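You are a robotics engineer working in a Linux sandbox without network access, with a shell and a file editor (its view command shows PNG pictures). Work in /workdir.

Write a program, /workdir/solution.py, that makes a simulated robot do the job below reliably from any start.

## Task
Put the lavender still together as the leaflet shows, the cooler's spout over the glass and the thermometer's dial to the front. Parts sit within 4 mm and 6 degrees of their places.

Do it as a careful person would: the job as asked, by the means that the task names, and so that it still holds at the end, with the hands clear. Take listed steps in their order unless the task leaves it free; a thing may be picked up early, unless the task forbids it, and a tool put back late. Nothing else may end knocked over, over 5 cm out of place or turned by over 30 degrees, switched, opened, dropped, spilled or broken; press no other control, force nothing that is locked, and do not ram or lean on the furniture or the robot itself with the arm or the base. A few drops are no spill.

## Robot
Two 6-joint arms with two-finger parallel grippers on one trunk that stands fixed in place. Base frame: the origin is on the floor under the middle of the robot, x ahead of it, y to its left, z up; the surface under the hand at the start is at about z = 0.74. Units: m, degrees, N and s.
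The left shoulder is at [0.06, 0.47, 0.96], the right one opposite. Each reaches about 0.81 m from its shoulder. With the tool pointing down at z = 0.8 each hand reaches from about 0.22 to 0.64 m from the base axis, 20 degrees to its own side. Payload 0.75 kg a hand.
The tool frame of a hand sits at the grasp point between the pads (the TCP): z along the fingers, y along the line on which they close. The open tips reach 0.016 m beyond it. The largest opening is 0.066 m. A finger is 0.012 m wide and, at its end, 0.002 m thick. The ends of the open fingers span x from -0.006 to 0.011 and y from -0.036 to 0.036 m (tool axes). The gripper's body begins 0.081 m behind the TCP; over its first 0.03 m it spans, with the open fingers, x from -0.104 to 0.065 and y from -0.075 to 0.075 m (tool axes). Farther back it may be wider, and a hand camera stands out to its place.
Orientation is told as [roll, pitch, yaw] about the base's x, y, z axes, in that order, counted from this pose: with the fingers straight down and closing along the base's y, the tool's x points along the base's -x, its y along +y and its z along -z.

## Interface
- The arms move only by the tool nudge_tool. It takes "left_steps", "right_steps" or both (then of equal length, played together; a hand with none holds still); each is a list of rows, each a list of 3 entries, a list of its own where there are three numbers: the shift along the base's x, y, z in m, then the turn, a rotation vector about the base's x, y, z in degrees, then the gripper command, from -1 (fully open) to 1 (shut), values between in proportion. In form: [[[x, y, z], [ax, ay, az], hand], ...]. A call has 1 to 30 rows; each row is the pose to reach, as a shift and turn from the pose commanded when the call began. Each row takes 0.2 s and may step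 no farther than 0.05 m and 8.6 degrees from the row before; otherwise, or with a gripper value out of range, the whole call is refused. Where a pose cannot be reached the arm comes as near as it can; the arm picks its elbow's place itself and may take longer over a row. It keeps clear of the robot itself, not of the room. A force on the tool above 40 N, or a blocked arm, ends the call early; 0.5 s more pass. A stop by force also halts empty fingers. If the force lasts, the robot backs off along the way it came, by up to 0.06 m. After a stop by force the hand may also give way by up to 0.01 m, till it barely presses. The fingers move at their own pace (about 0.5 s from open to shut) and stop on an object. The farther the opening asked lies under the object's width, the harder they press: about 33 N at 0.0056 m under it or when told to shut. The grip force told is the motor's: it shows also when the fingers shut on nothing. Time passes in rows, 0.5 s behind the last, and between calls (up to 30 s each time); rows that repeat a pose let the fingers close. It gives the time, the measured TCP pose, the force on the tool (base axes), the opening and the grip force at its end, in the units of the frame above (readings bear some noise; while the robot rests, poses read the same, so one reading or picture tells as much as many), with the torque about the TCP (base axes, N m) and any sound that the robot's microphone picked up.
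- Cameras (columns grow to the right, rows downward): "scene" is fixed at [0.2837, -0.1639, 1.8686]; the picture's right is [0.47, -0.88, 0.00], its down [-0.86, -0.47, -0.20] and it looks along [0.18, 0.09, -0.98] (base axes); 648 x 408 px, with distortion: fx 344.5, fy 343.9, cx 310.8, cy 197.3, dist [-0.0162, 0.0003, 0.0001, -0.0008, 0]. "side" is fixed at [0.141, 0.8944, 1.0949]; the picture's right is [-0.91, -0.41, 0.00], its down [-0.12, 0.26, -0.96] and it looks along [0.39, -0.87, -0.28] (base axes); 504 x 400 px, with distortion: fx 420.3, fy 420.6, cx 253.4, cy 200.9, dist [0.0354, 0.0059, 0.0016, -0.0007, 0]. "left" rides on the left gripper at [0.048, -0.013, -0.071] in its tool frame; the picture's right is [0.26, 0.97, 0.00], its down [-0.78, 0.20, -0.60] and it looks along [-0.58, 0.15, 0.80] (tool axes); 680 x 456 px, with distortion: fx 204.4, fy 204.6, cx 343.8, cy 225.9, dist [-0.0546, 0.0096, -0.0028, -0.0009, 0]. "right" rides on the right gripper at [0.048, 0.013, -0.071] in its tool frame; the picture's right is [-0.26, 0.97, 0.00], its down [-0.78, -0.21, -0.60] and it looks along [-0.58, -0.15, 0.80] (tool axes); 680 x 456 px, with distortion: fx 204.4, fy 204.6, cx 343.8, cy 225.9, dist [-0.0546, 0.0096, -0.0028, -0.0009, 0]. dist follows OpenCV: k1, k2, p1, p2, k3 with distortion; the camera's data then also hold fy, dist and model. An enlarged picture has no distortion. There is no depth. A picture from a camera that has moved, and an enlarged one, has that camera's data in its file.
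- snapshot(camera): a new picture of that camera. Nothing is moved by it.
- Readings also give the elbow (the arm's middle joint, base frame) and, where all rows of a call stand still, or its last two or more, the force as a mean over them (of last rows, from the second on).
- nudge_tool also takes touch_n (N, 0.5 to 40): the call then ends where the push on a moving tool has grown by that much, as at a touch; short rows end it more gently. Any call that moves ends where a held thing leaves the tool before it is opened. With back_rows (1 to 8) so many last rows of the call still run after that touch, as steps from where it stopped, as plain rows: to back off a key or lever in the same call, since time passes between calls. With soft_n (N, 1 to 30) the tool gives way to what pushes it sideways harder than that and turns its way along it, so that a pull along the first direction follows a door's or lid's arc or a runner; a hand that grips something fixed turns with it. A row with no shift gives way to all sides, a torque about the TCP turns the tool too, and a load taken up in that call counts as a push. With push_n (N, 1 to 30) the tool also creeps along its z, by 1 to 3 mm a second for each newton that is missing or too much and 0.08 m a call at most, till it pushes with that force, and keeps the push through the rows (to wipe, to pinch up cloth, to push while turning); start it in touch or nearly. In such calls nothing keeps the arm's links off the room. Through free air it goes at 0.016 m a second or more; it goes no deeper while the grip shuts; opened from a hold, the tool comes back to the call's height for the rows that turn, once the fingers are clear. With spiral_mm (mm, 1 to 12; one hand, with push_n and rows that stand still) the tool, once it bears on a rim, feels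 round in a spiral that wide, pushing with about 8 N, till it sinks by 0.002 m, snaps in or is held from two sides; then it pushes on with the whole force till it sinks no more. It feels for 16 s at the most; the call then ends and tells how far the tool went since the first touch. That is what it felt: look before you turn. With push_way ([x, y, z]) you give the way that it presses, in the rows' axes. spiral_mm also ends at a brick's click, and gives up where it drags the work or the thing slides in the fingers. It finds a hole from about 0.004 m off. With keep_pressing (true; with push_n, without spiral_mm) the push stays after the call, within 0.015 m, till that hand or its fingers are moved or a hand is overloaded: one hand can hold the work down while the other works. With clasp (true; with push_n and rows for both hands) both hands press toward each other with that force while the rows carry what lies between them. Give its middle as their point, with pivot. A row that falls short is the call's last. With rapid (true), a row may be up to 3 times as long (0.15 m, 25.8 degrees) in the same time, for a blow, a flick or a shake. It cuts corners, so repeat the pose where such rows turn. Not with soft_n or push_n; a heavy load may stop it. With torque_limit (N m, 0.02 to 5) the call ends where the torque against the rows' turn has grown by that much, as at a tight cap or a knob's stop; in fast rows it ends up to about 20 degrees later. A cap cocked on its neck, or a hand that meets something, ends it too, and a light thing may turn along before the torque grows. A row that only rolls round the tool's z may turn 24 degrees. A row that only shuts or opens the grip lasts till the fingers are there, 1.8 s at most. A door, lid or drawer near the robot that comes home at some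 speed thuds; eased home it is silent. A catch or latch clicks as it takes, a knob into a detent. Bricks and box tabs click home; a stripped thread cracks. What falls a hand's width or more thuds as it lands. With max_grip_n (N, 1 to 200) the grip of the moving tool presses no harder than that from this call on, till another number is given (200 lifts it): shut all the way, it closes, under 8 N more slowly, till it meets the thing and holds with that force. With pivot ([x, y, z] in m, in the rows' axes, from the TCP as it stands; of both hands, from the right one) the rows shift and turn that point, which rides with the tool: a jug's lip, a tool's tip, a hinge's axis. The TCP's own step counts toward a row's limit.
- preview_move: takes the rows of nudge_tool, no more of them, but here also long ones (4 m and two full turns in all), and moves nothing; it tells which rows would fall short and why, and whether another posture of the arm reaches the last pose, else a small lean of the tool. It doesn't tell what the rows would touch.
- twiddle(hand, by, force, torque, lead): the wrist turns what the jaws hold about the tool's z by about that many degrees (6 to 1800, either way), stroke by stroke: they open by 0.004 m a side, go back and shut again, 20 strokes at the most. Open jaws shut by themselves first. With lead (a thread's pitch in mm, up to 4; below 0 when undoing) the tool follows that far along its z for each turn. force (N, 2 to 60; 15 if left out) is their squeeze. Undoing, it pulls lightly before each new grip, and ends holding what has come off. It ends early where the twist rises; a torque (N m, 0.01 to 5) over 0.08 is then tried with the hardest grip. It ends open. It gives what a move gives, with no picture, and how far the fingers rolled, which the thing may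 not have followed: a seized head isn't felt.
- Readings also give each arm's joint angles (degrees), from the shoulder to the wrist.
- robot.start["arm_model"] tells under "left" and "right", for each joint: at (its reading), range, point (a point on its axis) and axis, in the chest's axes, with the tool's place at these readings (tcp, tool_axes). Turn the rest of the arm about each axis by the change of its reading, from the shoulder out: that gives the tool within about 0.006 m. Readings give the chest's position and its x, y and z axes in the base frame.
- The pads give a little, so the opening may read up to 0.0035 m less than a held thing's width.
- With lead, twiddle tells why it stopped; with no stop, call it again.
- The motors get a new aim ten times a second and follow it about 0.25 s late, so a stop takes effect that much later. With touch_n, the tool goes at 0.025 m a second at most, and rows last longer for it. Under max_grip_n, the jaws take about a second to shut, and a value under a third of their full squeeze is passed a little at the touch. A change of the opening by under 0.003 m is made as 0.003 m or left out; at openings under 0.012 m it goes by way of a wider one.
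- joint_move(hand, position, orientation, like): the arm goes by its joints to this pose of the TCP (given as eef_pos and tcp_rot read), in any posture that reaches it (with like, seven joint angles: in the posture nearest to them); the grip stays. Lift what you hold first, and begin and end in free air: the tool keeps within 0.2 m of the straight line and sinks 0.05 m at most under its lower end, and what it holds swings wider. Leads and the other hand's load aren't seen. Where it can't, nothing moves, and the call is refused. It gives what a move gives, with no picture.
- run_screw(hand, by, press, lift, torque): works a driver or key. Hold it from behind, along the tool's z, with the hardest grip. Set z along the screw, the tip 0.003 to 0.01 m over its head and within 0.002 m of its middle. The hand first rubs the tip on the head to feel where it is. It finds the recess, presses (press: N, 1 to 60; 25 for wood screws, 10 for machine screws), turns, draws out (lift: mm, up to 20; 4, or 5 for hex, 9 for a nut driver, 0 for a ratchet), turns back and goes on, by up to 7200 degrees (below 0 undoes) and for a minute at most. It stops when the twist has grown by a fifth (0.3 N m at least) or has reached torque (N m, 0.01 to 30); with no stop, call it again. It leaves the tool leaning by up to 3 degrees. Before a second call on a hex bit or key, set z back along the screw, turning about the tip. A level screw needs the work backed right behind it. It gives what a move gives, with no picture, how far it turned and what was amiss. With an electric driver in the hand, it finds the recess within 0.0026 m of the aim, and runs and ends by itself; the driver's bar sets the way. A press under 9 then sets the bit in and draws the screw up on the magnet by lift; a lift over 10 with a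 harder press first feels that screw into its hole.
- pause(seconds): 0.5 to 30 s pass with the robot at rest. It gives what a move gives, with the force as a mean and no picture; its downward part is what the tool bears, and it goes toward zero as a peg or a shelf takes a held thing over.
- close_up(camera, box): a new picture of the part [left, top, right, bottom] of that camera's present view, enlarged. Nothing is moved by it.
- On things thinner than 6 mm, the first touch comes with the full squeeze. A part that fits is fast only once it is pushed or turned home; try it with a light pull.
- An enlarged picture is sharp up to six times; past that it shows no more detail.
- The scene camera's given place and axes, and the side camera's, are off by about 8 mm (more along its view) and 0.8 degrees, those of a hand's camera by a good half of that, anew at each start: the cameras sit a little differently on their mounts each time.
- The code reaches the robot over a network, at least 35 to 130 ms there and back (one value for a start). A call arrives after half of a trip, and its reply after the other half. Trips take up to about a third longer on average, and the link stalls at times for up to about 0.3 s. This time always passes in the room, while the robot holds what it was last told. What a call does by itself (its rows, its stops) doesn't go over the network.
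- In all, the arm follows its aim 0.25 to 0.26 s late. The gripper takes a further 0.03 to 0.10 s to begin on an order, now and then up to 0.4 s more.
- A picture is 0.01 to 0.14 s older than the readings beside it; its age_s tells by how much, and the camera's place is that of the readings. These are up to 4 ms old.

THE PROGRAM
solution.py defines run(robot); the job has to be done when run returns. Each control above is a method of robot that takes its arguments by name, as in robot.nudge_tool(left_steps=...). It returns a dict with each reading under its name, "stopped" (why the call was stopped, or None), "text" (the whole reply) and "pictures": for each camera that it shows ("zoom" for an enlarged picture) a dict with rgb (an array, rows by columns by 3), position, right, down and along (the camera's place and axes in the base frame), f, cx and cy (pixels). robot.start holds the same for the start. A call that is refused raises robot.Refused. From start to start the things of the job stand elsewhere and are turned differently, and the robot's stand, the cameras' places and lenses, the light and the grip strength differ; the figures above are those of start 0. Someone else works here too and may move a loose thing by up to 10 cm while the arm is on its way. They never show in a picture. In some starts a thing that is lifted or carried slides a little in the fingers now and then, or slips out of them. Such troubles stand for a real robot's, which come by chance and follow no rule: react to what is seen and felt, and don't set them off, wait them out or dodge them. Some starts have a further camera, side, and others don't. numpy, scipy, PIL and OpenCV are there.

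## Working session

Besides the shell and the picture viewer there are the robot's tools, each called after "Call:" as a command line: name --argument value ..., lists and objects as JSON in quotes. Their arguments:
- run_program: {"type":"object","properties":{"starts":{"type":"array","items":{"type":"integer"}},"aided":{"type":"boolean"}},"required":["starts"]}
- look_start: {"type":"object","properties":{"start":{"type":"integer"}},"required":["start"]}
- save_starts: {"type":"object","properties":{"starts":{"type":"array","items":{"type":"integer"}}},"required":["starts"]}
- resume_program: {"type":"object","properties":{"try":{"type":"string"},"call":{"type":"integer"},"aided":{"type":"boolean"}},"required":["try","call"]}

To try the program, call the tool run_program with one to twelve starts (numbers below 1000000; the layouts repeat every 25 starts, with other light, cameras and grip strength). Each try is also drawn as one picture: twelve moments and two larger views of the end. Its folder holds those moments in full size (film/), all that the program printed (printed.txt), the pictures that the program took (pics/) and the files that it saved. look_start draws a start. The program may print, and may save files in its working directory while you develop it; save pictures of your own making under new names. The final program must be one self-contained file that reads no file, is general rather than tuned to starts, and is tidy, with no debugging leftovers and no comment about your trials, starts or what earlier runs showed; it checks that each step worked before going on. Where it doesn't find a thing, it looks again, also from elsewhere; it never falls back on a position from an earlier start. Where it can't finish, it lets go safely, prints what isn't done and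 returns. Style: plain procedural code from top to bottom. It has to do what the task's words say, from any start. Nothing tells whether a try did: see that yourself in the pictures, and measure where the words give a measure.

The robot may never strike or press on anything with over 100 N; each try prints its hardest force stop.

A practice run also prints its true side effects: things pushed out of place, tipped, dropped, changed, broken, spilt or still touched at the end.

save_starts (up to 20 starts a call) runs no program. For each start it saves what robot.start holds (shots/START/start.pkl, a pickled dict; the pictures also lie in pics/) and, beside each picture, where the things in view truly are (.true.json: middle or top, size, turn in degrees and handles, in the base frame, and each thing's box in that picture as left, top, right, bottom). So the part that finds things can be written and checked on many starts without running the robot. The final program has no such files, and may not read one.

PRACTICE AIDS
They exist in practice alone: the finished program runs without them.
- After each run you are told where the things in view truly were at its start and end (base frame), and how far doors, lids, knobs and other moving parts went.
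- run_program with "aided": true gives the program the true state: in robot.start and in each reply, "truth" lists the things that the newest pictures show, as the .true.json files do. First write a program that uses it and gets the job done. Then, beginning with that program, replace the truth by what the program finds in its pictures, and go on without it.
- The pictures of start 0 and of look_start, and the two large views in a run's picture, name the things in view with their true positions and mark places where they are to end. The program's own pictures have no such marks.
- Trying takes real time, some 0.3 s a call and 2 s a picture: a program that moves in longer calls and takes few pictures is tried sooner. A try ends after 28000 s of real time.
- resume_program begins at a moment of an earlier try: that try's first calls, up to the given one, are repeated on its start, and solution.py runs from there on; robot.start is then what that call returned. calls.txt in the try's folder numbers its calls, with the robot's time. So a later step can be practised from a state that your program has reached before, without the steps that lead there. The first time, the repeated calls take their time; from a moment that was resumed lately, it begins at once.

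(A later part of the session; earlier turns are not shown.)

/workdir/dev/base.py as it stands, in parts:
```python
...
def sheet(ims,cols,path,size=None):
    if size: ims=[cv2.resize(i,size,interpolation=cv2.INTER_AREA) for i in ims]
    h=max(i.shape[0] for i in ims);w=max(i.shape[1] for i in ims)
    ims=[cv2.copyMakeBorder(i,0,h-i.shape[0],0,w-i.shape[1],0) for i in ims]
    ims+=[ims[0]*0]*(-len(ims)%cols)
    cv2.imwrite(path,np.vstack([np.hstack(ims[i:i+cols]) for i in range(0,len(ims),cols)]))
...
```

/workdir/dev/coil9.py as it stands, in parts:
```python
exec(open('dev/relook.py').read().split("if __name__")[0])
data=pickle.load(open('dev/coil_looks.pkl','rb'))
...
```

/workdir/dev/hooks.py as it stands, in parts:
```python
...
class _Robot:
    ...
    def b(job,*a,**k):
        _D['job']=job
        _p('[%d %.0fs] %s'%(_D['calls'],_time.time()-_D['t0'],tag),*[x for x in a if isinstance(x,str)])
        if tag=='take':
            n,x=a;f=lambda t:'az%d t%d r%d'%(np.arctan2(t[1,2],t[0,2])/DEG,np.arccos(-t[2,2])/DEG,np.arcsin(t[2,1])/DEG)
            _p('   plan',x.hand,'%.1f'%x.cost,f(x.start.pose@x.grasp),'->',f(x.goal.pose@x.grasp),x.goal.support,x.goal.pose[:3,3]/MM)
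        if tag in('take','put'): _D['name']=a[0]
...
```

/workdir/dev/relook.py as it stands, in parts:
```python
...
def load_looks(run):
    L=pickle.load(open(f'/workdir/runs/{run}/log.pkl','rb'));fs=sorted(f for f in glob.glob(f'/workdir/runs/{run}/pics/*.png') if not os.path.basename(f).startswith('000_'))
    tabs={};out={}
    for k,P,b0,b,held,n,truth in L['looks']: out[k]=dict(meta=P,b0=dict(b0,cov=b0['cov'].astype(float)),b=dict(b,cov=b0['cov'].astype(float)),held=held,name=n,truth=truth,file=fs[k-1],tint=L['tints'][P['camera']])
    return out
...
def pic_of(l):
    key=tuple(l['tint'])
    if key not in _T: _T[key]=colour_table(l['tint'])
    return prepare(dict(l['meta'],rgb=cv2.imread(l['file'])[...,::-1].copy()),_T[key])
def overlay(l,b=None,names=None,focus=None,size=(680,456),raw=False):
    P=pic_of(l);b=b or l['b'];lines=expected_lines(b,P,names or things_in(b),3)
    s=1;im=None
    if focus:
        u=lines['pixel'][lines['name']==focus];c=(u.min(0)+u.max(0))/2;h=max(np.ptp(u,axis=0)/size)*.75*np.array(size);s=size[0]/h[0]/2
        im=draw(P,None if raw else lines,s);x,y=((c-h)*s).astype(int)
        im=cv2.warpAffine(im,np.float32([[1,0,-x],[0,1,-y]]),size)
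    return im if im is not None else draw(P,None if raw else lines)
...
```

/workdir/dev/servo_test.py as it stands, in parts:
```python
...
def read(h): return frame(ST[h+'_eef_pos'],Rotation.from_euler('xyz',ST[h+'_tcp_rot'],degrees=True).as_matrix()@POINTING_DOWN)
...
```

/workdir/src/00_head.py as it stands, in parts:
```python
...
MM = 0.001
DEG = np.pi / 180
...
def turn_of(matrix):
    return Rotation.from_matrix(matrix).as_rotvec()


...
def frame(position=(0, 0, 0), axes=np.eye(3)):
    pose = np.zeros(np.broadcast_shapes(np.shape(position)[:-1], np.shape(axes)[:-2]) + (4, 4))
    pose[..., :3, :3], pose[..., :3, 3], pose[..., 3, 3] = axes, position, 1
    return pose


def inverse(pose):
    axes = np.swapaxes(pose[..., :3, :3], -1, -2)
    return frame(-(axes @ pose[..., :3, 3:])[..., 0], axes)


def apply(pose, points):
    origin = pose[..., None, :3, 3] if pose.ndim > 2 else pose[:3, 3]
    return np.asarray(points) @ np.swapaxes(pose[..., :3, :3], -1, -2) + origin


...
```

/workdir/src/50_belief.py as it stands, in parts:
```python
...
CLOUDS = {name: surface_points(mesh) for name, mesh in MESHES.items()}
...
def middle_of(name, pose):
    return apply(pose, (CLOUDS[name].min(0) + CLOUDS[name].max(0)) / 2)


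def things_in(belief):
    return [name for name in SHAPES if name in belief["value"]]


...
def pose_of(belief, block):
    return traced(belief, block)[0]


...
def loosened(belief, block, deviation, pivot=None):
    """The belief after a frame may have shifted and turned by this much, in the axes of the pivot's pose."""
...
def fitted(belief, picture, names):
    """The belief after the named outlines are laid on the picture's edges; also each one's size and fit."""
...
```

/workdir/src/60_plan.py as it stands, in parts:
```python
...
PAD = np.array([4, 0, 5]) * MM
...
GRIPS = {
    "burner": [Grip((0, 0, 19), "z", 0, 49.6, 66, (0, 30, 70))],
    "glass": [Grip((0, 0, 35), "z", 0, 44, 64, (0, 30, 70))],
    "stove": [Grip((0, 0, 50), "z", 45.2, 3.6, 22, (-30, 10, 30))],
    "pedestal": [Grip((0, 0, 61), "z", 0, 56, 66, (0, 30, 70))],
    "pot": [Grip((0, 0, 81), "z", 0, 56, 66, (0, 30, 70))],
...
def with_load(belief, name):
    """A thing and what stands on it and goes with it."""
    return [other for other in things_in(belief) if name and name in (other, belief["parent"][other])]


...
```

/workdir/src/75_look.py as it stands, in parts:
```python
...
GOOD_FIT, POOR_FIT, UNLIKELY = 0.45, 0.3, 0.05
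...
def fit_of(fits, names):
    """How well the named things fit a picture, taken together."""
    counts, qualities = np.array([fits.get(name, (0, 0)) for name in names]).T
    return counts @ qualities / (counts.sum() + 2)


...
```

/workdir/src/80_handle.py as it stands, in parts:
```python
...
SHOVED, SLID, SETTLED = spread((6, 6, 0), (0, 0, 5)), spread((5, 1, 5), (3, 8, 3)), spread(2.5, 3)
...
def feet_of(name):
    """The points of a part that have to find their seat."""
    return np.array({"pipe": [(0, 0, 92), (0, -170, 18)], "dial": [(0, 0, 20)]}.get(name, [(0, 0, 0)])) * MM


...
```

View /workdir/v/a.png

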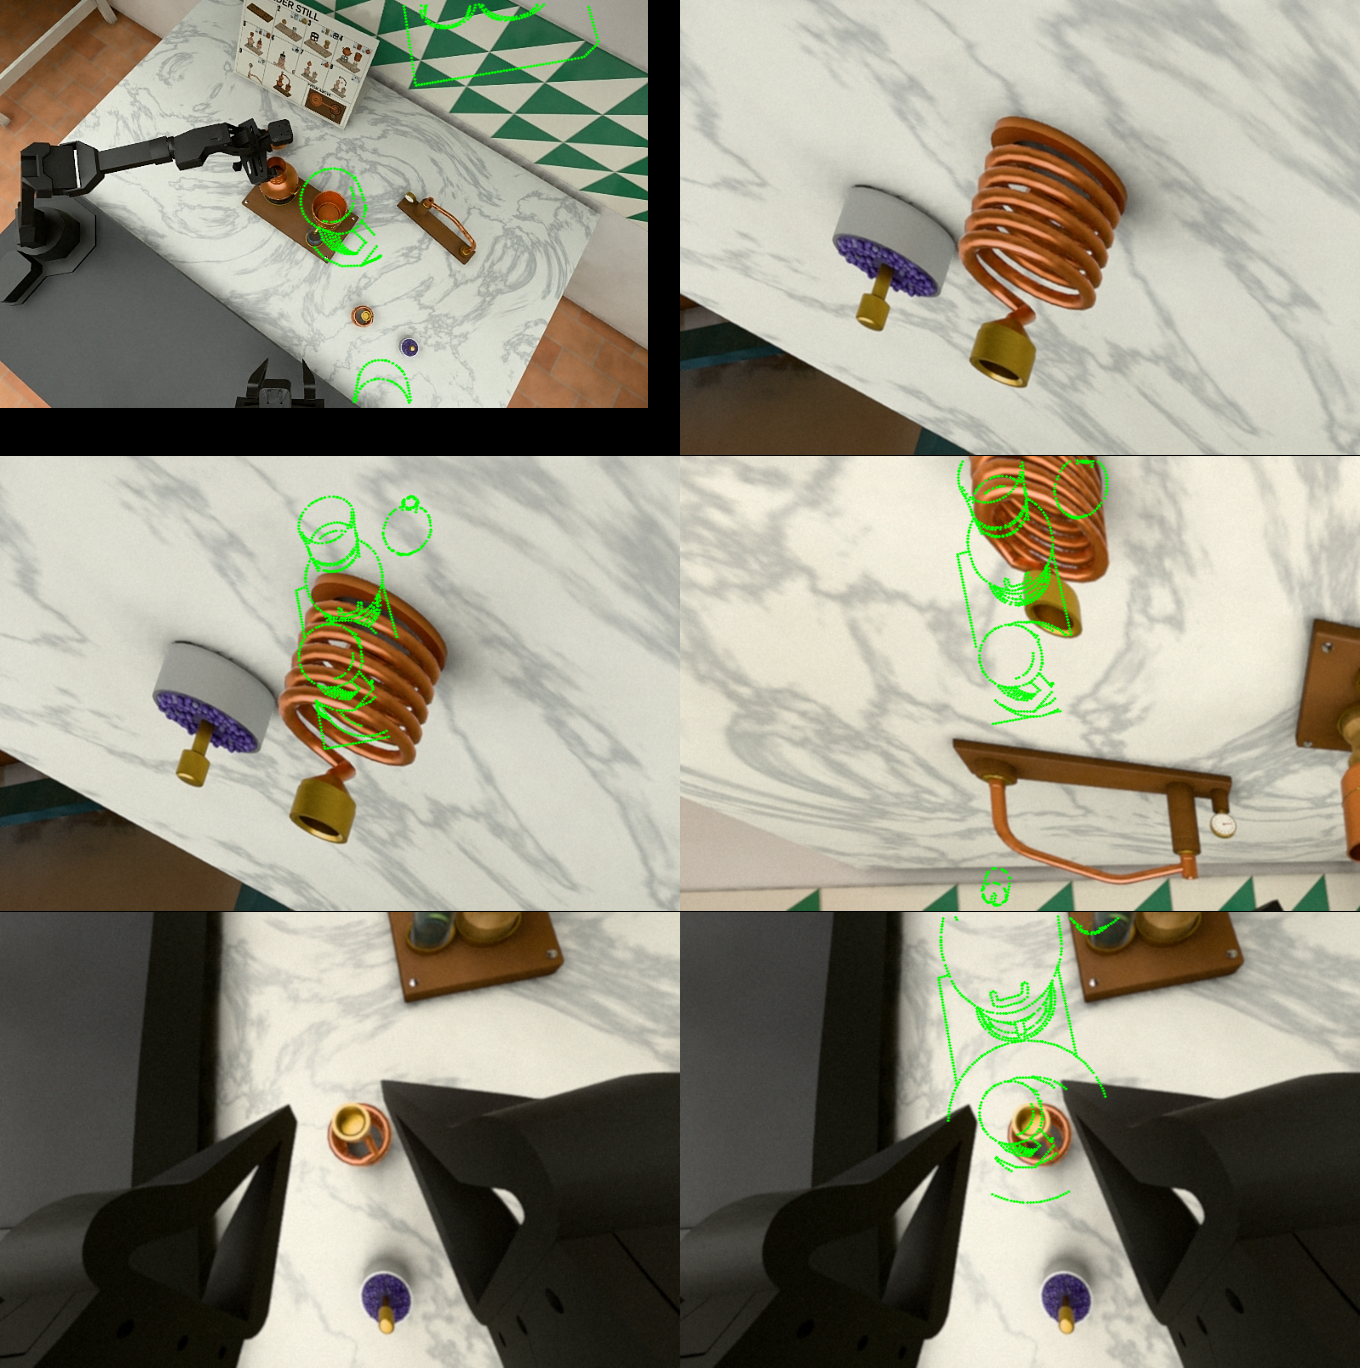

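```bash
cd /workdir; ls runs/020_start27/pics/*.png | wc -l; ls runs/020_start27/pics/*.png | sed 's/.*\///' | tr '\n' ' ' | cut -c1-2500; tail -2 runs/020_start27/printed.txt; grep -c look runs/020_start27/log.txt
```

```text
362
000_left.png 000_right.png 000_scene.png 000_side.png 003_scene.png 004_zoom.png 006_zoom.png 007_zoom.png 009_zoom.png 010_zoom.png 011_zoom.png 012_zoom.png 013_zoom.png 014_zoom.png 016_zoom.png 017_zoom.png 018_zoom.png 019_zoom.png 020_zoom.png 021_zoom.png 022_zoom.png 024_zoom.png 025_zoom.png 026_zoom.png 027_zoom.png 028_zoom.png 031_right.png 033_right.png 037_right.png 039_right.png 043_left.png 046_left.png 049_left.png 051_left.png 054_scene.png 058_left.png 061_left.png 063_left.png 068_left.png 071_left.png 073_left.png 077_left.png 079_left.png 083_left.png 084_scene.png 086_scene.png 087_zoom.png 088_zoom.png 091_right.png 093_right.png 095_right.png 099_right.png 1000_right.png 1002_right.png 1004_right.png 1008_right.png 1011_right.png 1012_scene.png 103_right.png 105_right.png 107_right.png 109_right.png 113_right.png 114_scene.png 119_left.png 121_left.png 124_left.png 127_left.png 130_left.png 131_left.png 135_left.png 145_left.png 149_left.png 150_scene.png 155_right.png 157_right.png 160_right.png 165_right.png 168_right.png 170_right.png 177_right.png 179_right.png 182_right.png 183_scene.png 186_left.png 189_left.png 191_left.png 194_left.png 198_left.png 200_left.png 203_left.png 207_left.png 209_left.png 210_left.png 213_left.png 216_left.png 219_left.png 220_scene.png 223_right.png 225_right.png 229_right.png 232_right.png 234_right.png 236_right.png 240_right.png 247_right.png 250_right.png 251_scene.png 255_left.png 257_left.png 259_left.png 263_left.png 265_left.png 267_left.png 270_left.png 274_left.png 278_left.png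 279_scene.png 281_zoom.png 282_zoom.png 285_right.png 287_right.png 289_right.png 293_right.png 295_right.png 297_right.png 301_right.png 305_right.png 307_right.png 309_right.png 312_right.png 317_right.png 320_right.png 322_right.png 325_right.png 328_right.png 330_right.png 332_right.png 335_right.png 340_right.png 342_right.png 344_right.png 347_right.png 354_right.png 358_right.png 360_right.png 362_right.png 366_right.png 369_right.png 374_scene.png 375_zoom.png 376_zoom.png 379_right.png 381_right.png 385_right.png 388_right.png 391_right.png 393_right.png 397_right.png 402_right.png 404_right.png 406_right.png 408_right.png 413_right.png 415_right.png 417_right.png 421_right.png 425_right.png 427_right.png 429_right.png 433_right.png 439_right.png 441_right.png 443_right.png 450_right.png 460_right.png 463_right.png 465_right.png 467_right.png 471_right.png 474_right.png 479_scene.png 480_zoom.png 481_zo
The still is put together.
END 960 calls 358 pics 2293s cpu 234s
304
```

```bash
cd /workdir; python3 - <<'E'
s=open('dev/relook.py').read()
s=s.replace("fs=sorted(f for f in glob.glob(f'/workdir/runs/{run}/pics/*.png') if not os.path.basename(f).startswith('000_'))","fs=sorted((f for f in glob.glob(f'/workdir/runs/{run}/pics/*.png') if not os.path.basename(f).startswith('000_')),key=lambda f:int(os.path.basename(f).split('_')[0]))")
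open('dev/relook.py','w').write(s)
E
python3 dev/relook.py 020_start27 - 114 115r 115 116 117r 117
```

```text
(no output)
```

View /workdir/v/a.png

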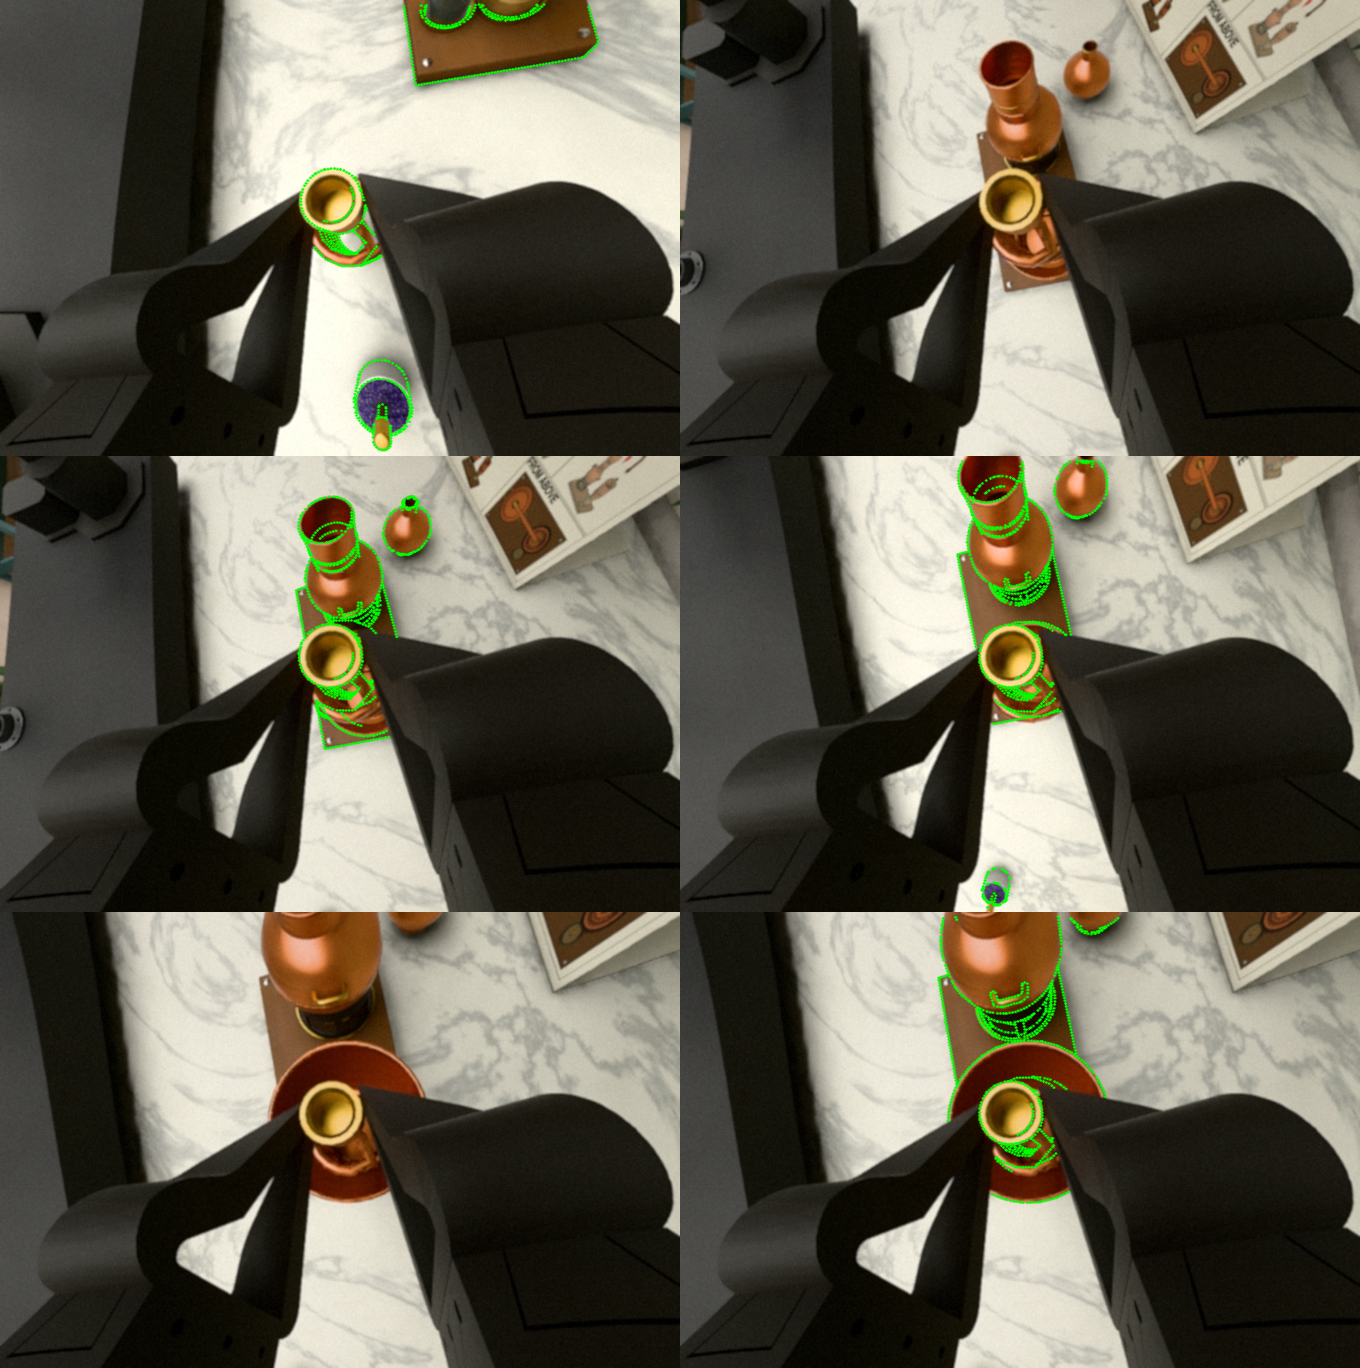

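```bash
cd /workdir; for s in 26 27 28 29 31 32 34 35 37 38 43 47; do echo "== $s"; awk '/read_coil/{p=1} /take sieve/{if(p)exit} p' runs/020_start$s/log.txt | grep "coil at" | sed 's/.*tilt \([0-9.]*\) yaw \([-0-9]*\) | est-true.*tilt \([0-9]*\) yaw \([-0-9.]*\)/\2,\4/' | awk -F, '{d=($1-$2+540)%360-180; printf "%d ", d}' | cut -c1-150; echo; done
```

```text
== 26
2 2 2 3 2 72 72 69 70 70 70 48 6 6 7 7 7 7 7 7 7 7 7 6 7 7 7 7 7 7 7 7 71 71 71 71 70 71 71 71 31 4 3 3 3 3 3 3 2 2 2 2 2 2 2 2 2 1 

== 27
4 6 6 7 7 6 6 7 8 8 8 9 10 9 10 10 10 10 10 9 11 9 9 8 9 9 9 9 9 9 9 9 7 7 7 7 8 7 8 7 10 10 10 11 12 12 12 12 13 13 11 10 12 12 11 12 11 10 10 10 9 8

== 28
4 4 4 4 3 3 3 3 4 5 6 6 7 6 6 6 6 6 5 5 7 5 2 2 3 3 3 3 3 4 4 4 

== 29
-9 -9 -9 -9 -9 -10 -10 -10 -10 -8 

== 31
0 0 4 4 5 5 3 4 7 10 11 10 11 12 12 12 14 15 14 15 15 15 15 

== 32
4 2 2 2 1 1 1 0 0 1 1 2 2 2 

== 34
4 5 6 6 6 6 6 6 7 6 7 7 7 7 7 6 5 5 7 

== 35
2 4 4 4 5 1 1 1 2 2 2 1 2 2 2 0 0 0 0 -1 -1 -1 -1 -1 -1 0 

== 37
-6 -6 -6 -7 -7 -6 -6 -7 -7 -7 

== 38
-5 -5 -6 -6 -7 -7 -7 -7 -7 -7 -7 -7 -7 -5 -5 -5 -6 -6 -5 -5 -4 -5 -3 

== 43
2 1 1 1 1 1 1 2 2 1 

== 47
2 4 5 5 6 6 6 6 4 4 4 4 3 4 4 4 4 4 4 4 3 4 4 3 2 6 6 6 7 6 7 7 8 8 8 8 9 9 10 9 9 9 9 10 10 -12 -12 -2 -1 -1 0 4 5 5 5 5 5 5 6 8 9 9 9 9 9 10 10 9 10
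```

```bash
cd /workdir; ls dev; ls runs; python3 dev/relook.py 020_start27 coil 109r 109 110r 110 113r 113
```

```text
ba.py
base.py
coil1.py
coil2.py
coil3.py
coil4.py
coil5.py
coil6.py
coil7.py
coil8.py
coil9.py
coil_looks.pkl
collect.py
collect2.py
colours.pkl
colours_collect.py
colours_fit.py
dbg22.py
dbg_rest.py
fingers.py
hooks.py
ident.py
ident2.py
ident_an.py
kin0.py
kin1.py
kinerr.pkl
kinerr.py
kinfit.py
kinfit2.py
loc0.pkl
loc10.pkl
loc4.pkl
localize.py
mounts.pkl
over.py
paint_samples.pkl
quals.py
relook.py
rows22.pkl
sagfit.py
seg.sh
servo_test.py
shapefit.py
shapes_v0.py
shapes_v1.py
shapes_v2_ba.py
shapes_v3.py
t_dial.py
t_fallen.py
t_find.py
t_fit.py
t_plan.py
t_servo.py
t_stage.py
view0.py
002_start1
004_start0
005_start4
006_start0
006_start10
007_start0
008_start0
008_start10
008_start4
009_start0
009_start4
009_start7
010_start0
011_start0
012_start0
012_start4
013_start0
013_start1
013_start2
013_start3
013_start5
013_start6
014_start0
015_start0
015_start11
015_start3
016_start0
016_start11
016_start3
016_start5
017_start1
017_start22
017_start3
017_start8
018_start22
019_start0
019_start1
019_start11
019_start22
019_start3
019_start4
019_start5
019_start8
020_start26
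020_start27
020_start28
020_start29
020_start31
020_start32
020_start34
020_start35
020_start37
020_start38
020_start43
020_start47
```

View /workdir/v/a.png

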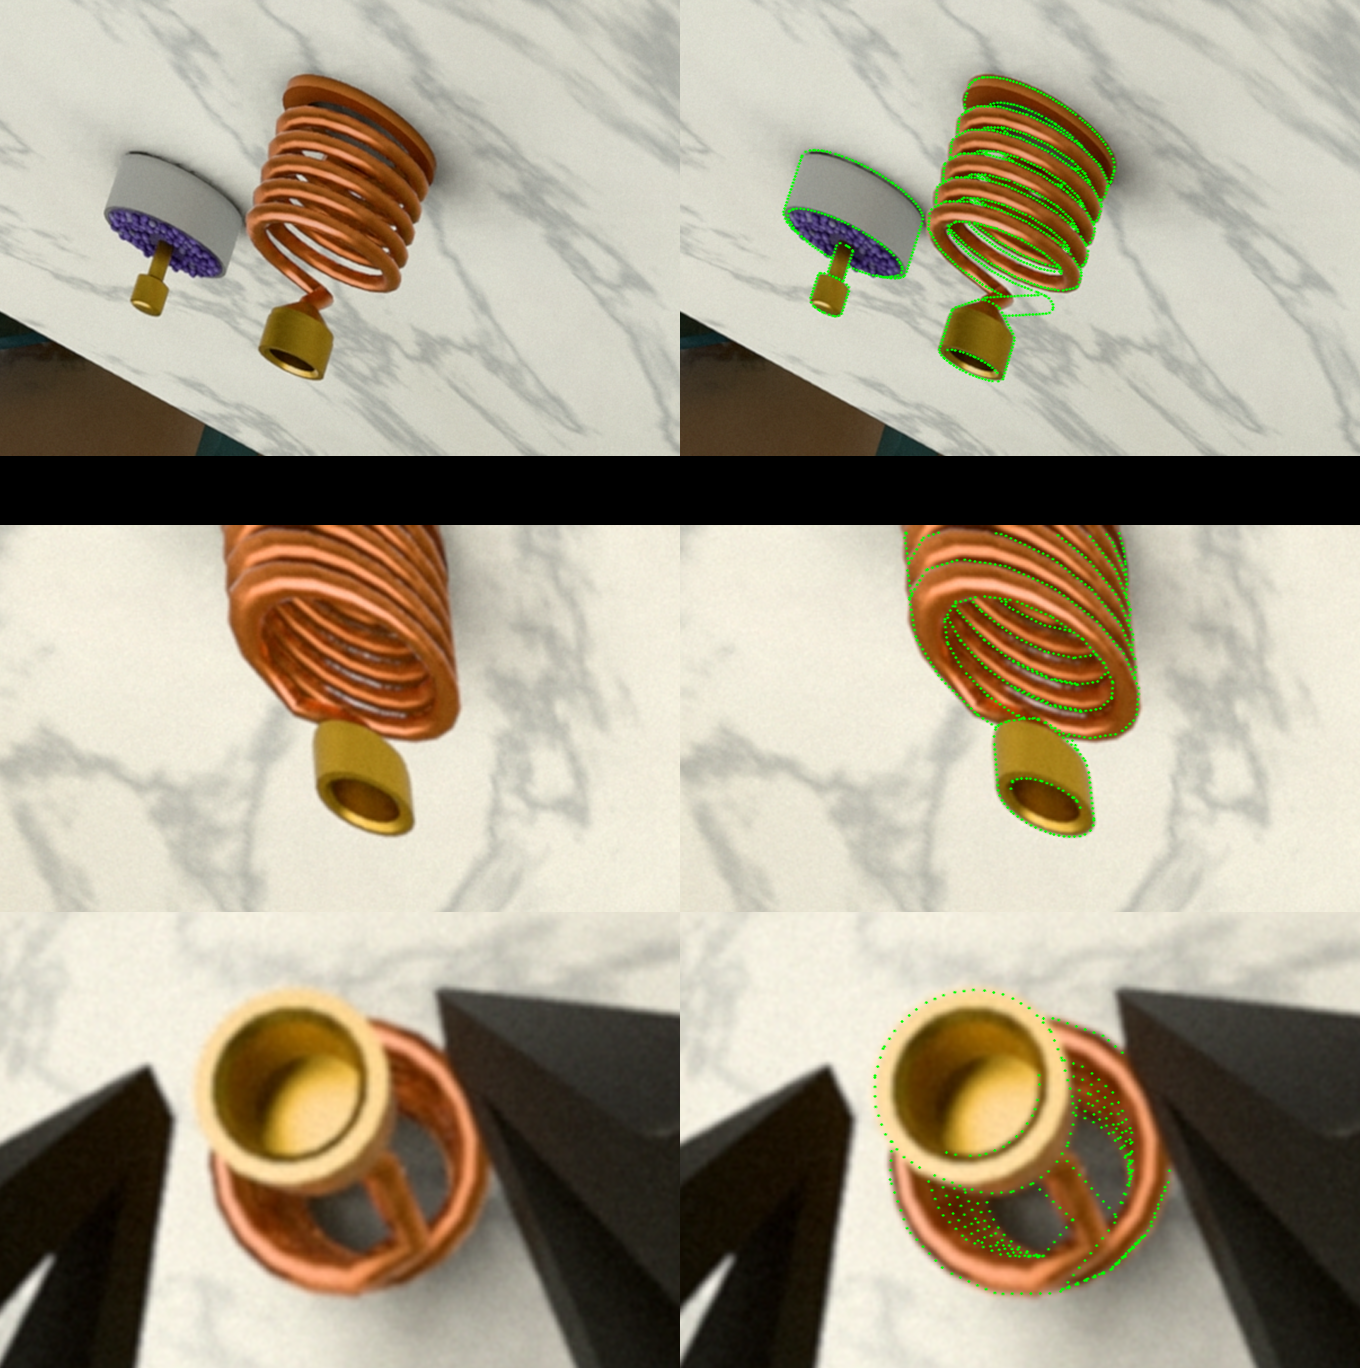

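```bash
cd /workdir; cat > dev/why.py <<'E'
exec(open('/workdir/dev/relook.py').read().split("if __name__")[0])
def relook(l,slack):
    P=pic_of(l);belief=l['b0'];name=l['name']
    others=[o for o in things_in(belief) if o not in with_load(belief,name)]
    trial,fits=fitted(belief,P,others)
    sound=[o for o in fits if fits[o][1]>POOR_FIT]
    belief=trial if len(sound)==len(fits) else fitted(belief,P,sound)[0]
    held=name in l['held'].values()
    pivot=pose_of(belief,belief['parent'][name])@frame(PAD) if held else frame(middle_of(name,pose_of(belief,name)))
    return P,belief,[fitted(loosened(belief,name,s,pivot),P,with_load(belief,name)) for s in (slack/6,slack)]
if __name__=='__main__':
    L=load_looks(sys.argv[1]);ims=[]
    for k in sys.argv[2:]:
        l=L[int(k)];P,b,res=relook(l,SLID);n=l['name']
        ims.append(overlay(l,b,focus=n,raw=True,size=(450,400)))
        for t,f in res:
            d=t['value'][n]@inverse(b['value'][n]);print(k,f,turn_of(d[:3,:3])/DEG,(apply(d,PAD)-PAD)/MM)
            ims.append(overlay(l,t,focus=n,size=(450,400)))
    sheet(ims,3,'/workdir/v/a.png')
E
python3 dev/why.py 020_start27 115 116 117
```

```text
115 {'coil': (np.int64(45), np.float64(0.5569684182847491))} [ 0.05  0.82 -0.18] [ 0.45  0.06 -1.01]
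115 {'coil': (np.int64(54), np.float64(0.617528703443572))} [1.07 9.19 2.62] [ 1.21 -0.67  0.25]
116 {'coil': (np.int64(50), np.float64(0.7320080269284067))} [-0.52 -0.91  0.59] [-0.35  0.03  0.21]
116 {'coil': (np.int64(48), np.float64(0.7190642685575636))} [-0.05 -0.34  0.84] [-0.48 -0.06  0.57]
117 {'coil': (np.int64(40), np.float64(0.8061207891770813))} [ 0.24  0.46 -0.69] [-0.15 -0.01 -0.1 ]
117 {'coil': (np.int64(40), np.float64(0.7825679874717213))} [-0.85  1.08 -1.17] [-0.03  0.1  -0.26]
```

View /workdir/v/a.png

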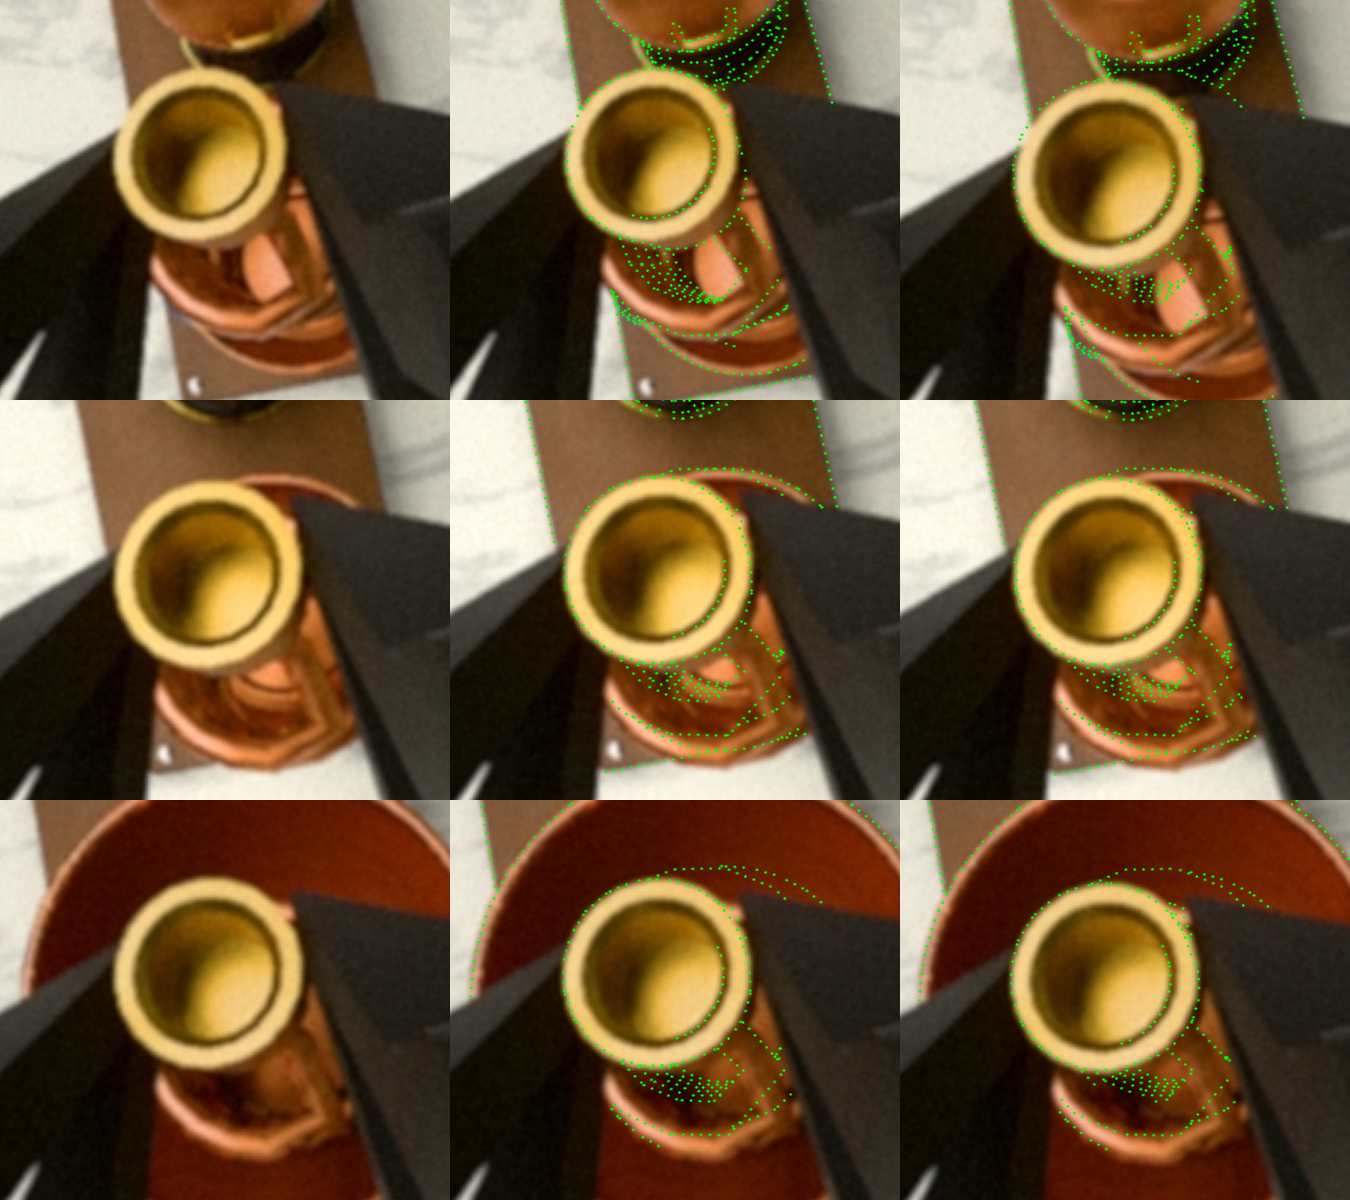

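```bash
cd /workdir; cat > dev/nearfar.py <<'E'
exec(open('/workdir/dev/why.py').read().split("if __name__")[0])
def err(l,b,n):
    t=l['truth'].get(n);p=pose_of(b,n)
    c=apply(p,np.array({'bucket':(-10.5,0,42.5),'pipe':(0,-85,80),'dial':(0,0,48.4),'rest':(0,-67.5,50)}.get(n,(0,0,CLOUDS[n][:,2].max()/2/MM)))*MM)
    return (c-t['centre'])/MM,np.arccos(min(1,p[2,2]))/DEG,t['tilt']
for run in sys.argv[1:]:
    L=load_looks(run);last=None;cnt=0
    for k,l in L.items():
        n=l['name']
        if n not in l['held'].values() or l['held'].get(l['meta']['camera'])!=n or n not in l['truth']: continue
        if n=='coil':
            cnt+=1
            if cnt>25: continue
        P,b,res=relook(l,SLID)
        marks=np.r_[feet_of(n),[np.array(GRIPS[n][0].centre)*MM]]
        pts=[apply(t['value'][n],marks) for t,f in res]
        d=np.linalg.norm(pts[0]-pts[1],axis=1).max()/MM
        q=[fit_of(f,with_load(b,n)) for t,f in res]
        if d>2.5:
            e=[err(l,t,n) for t,f in res];e0=err(l,b,n)
            print(run[-2:],k,n,'d %.1f q %.2f %.2f'%(d,*q),'FAR' if q[1]>q[0]+.04 else '   ','n',[int(f.get(n,(0,))[0]) for t,f in res],'tilt %.1f %.1f true %s'%(e[0][1],e[1][1],e[0][2]),np.round(e[0][0],1),np.round(e[1][0],1),'prev',None if last is None else np.round(last,1),flush=True)
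        last=err(l,l['b'],n)[0]
E
(python3 dev/nearfar.py 020_start{26,27,28,29,31,32} > v/nf1.txt 2>&1 &) ; timeout 570 python3 dev/nearfar.py 020_start{34,35,37,38,43,47} > v/nf2.txt 2>&1; wc -l v/nf?.txt
```

```text
  0 v/nf1.txt
  8 v/nf2.txt
  8 total
```

```bash
cd /workdir; sleep 100; cat v/nf1.txt v/nf2.txt; ps aux | grep nearfar | head -3
```

```text
Traceback (most recent call last):
  File "/workdir/dev/nearfar.py", line 1, in <module>
    exec(open('/workdir/dev/why.py').read().split("if __name__")[0])
    ~~~~^^^^^^^^^^^^^^^^^^^^^^^^^^^^^^^^^^^^^^^^^^^^^^^^^^^^^^^^^^^^
  File "<string>", line 1
    exec(open('/workdir/dev/relook.py').read().split("
                                                     ^
SyntaxError: unterminated string literal (detected at line 1)
Traceback (most recent call last):
  File "/workdir/dev/nearfar.py", line 1, in <module>
    exec(open('/workdir/dev/why.py').read().split("if __name__")[0])
    ~~~~^^^^^^^^^^^^^^^^^^^^^^^^^^^^^^^^^^^^^^^^^^^^^^^^^^^^^^^^^^^^
  File "<string>", line 1
    exec(open('/workdir/dev/relook.py').read().split("
                                                     ^
SyntaxError: unterminated string literal (detected at line 1)
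agent     6249  0.0  0.0   4320  2664 ?        S    01:03   0:00 grep nearfar
```

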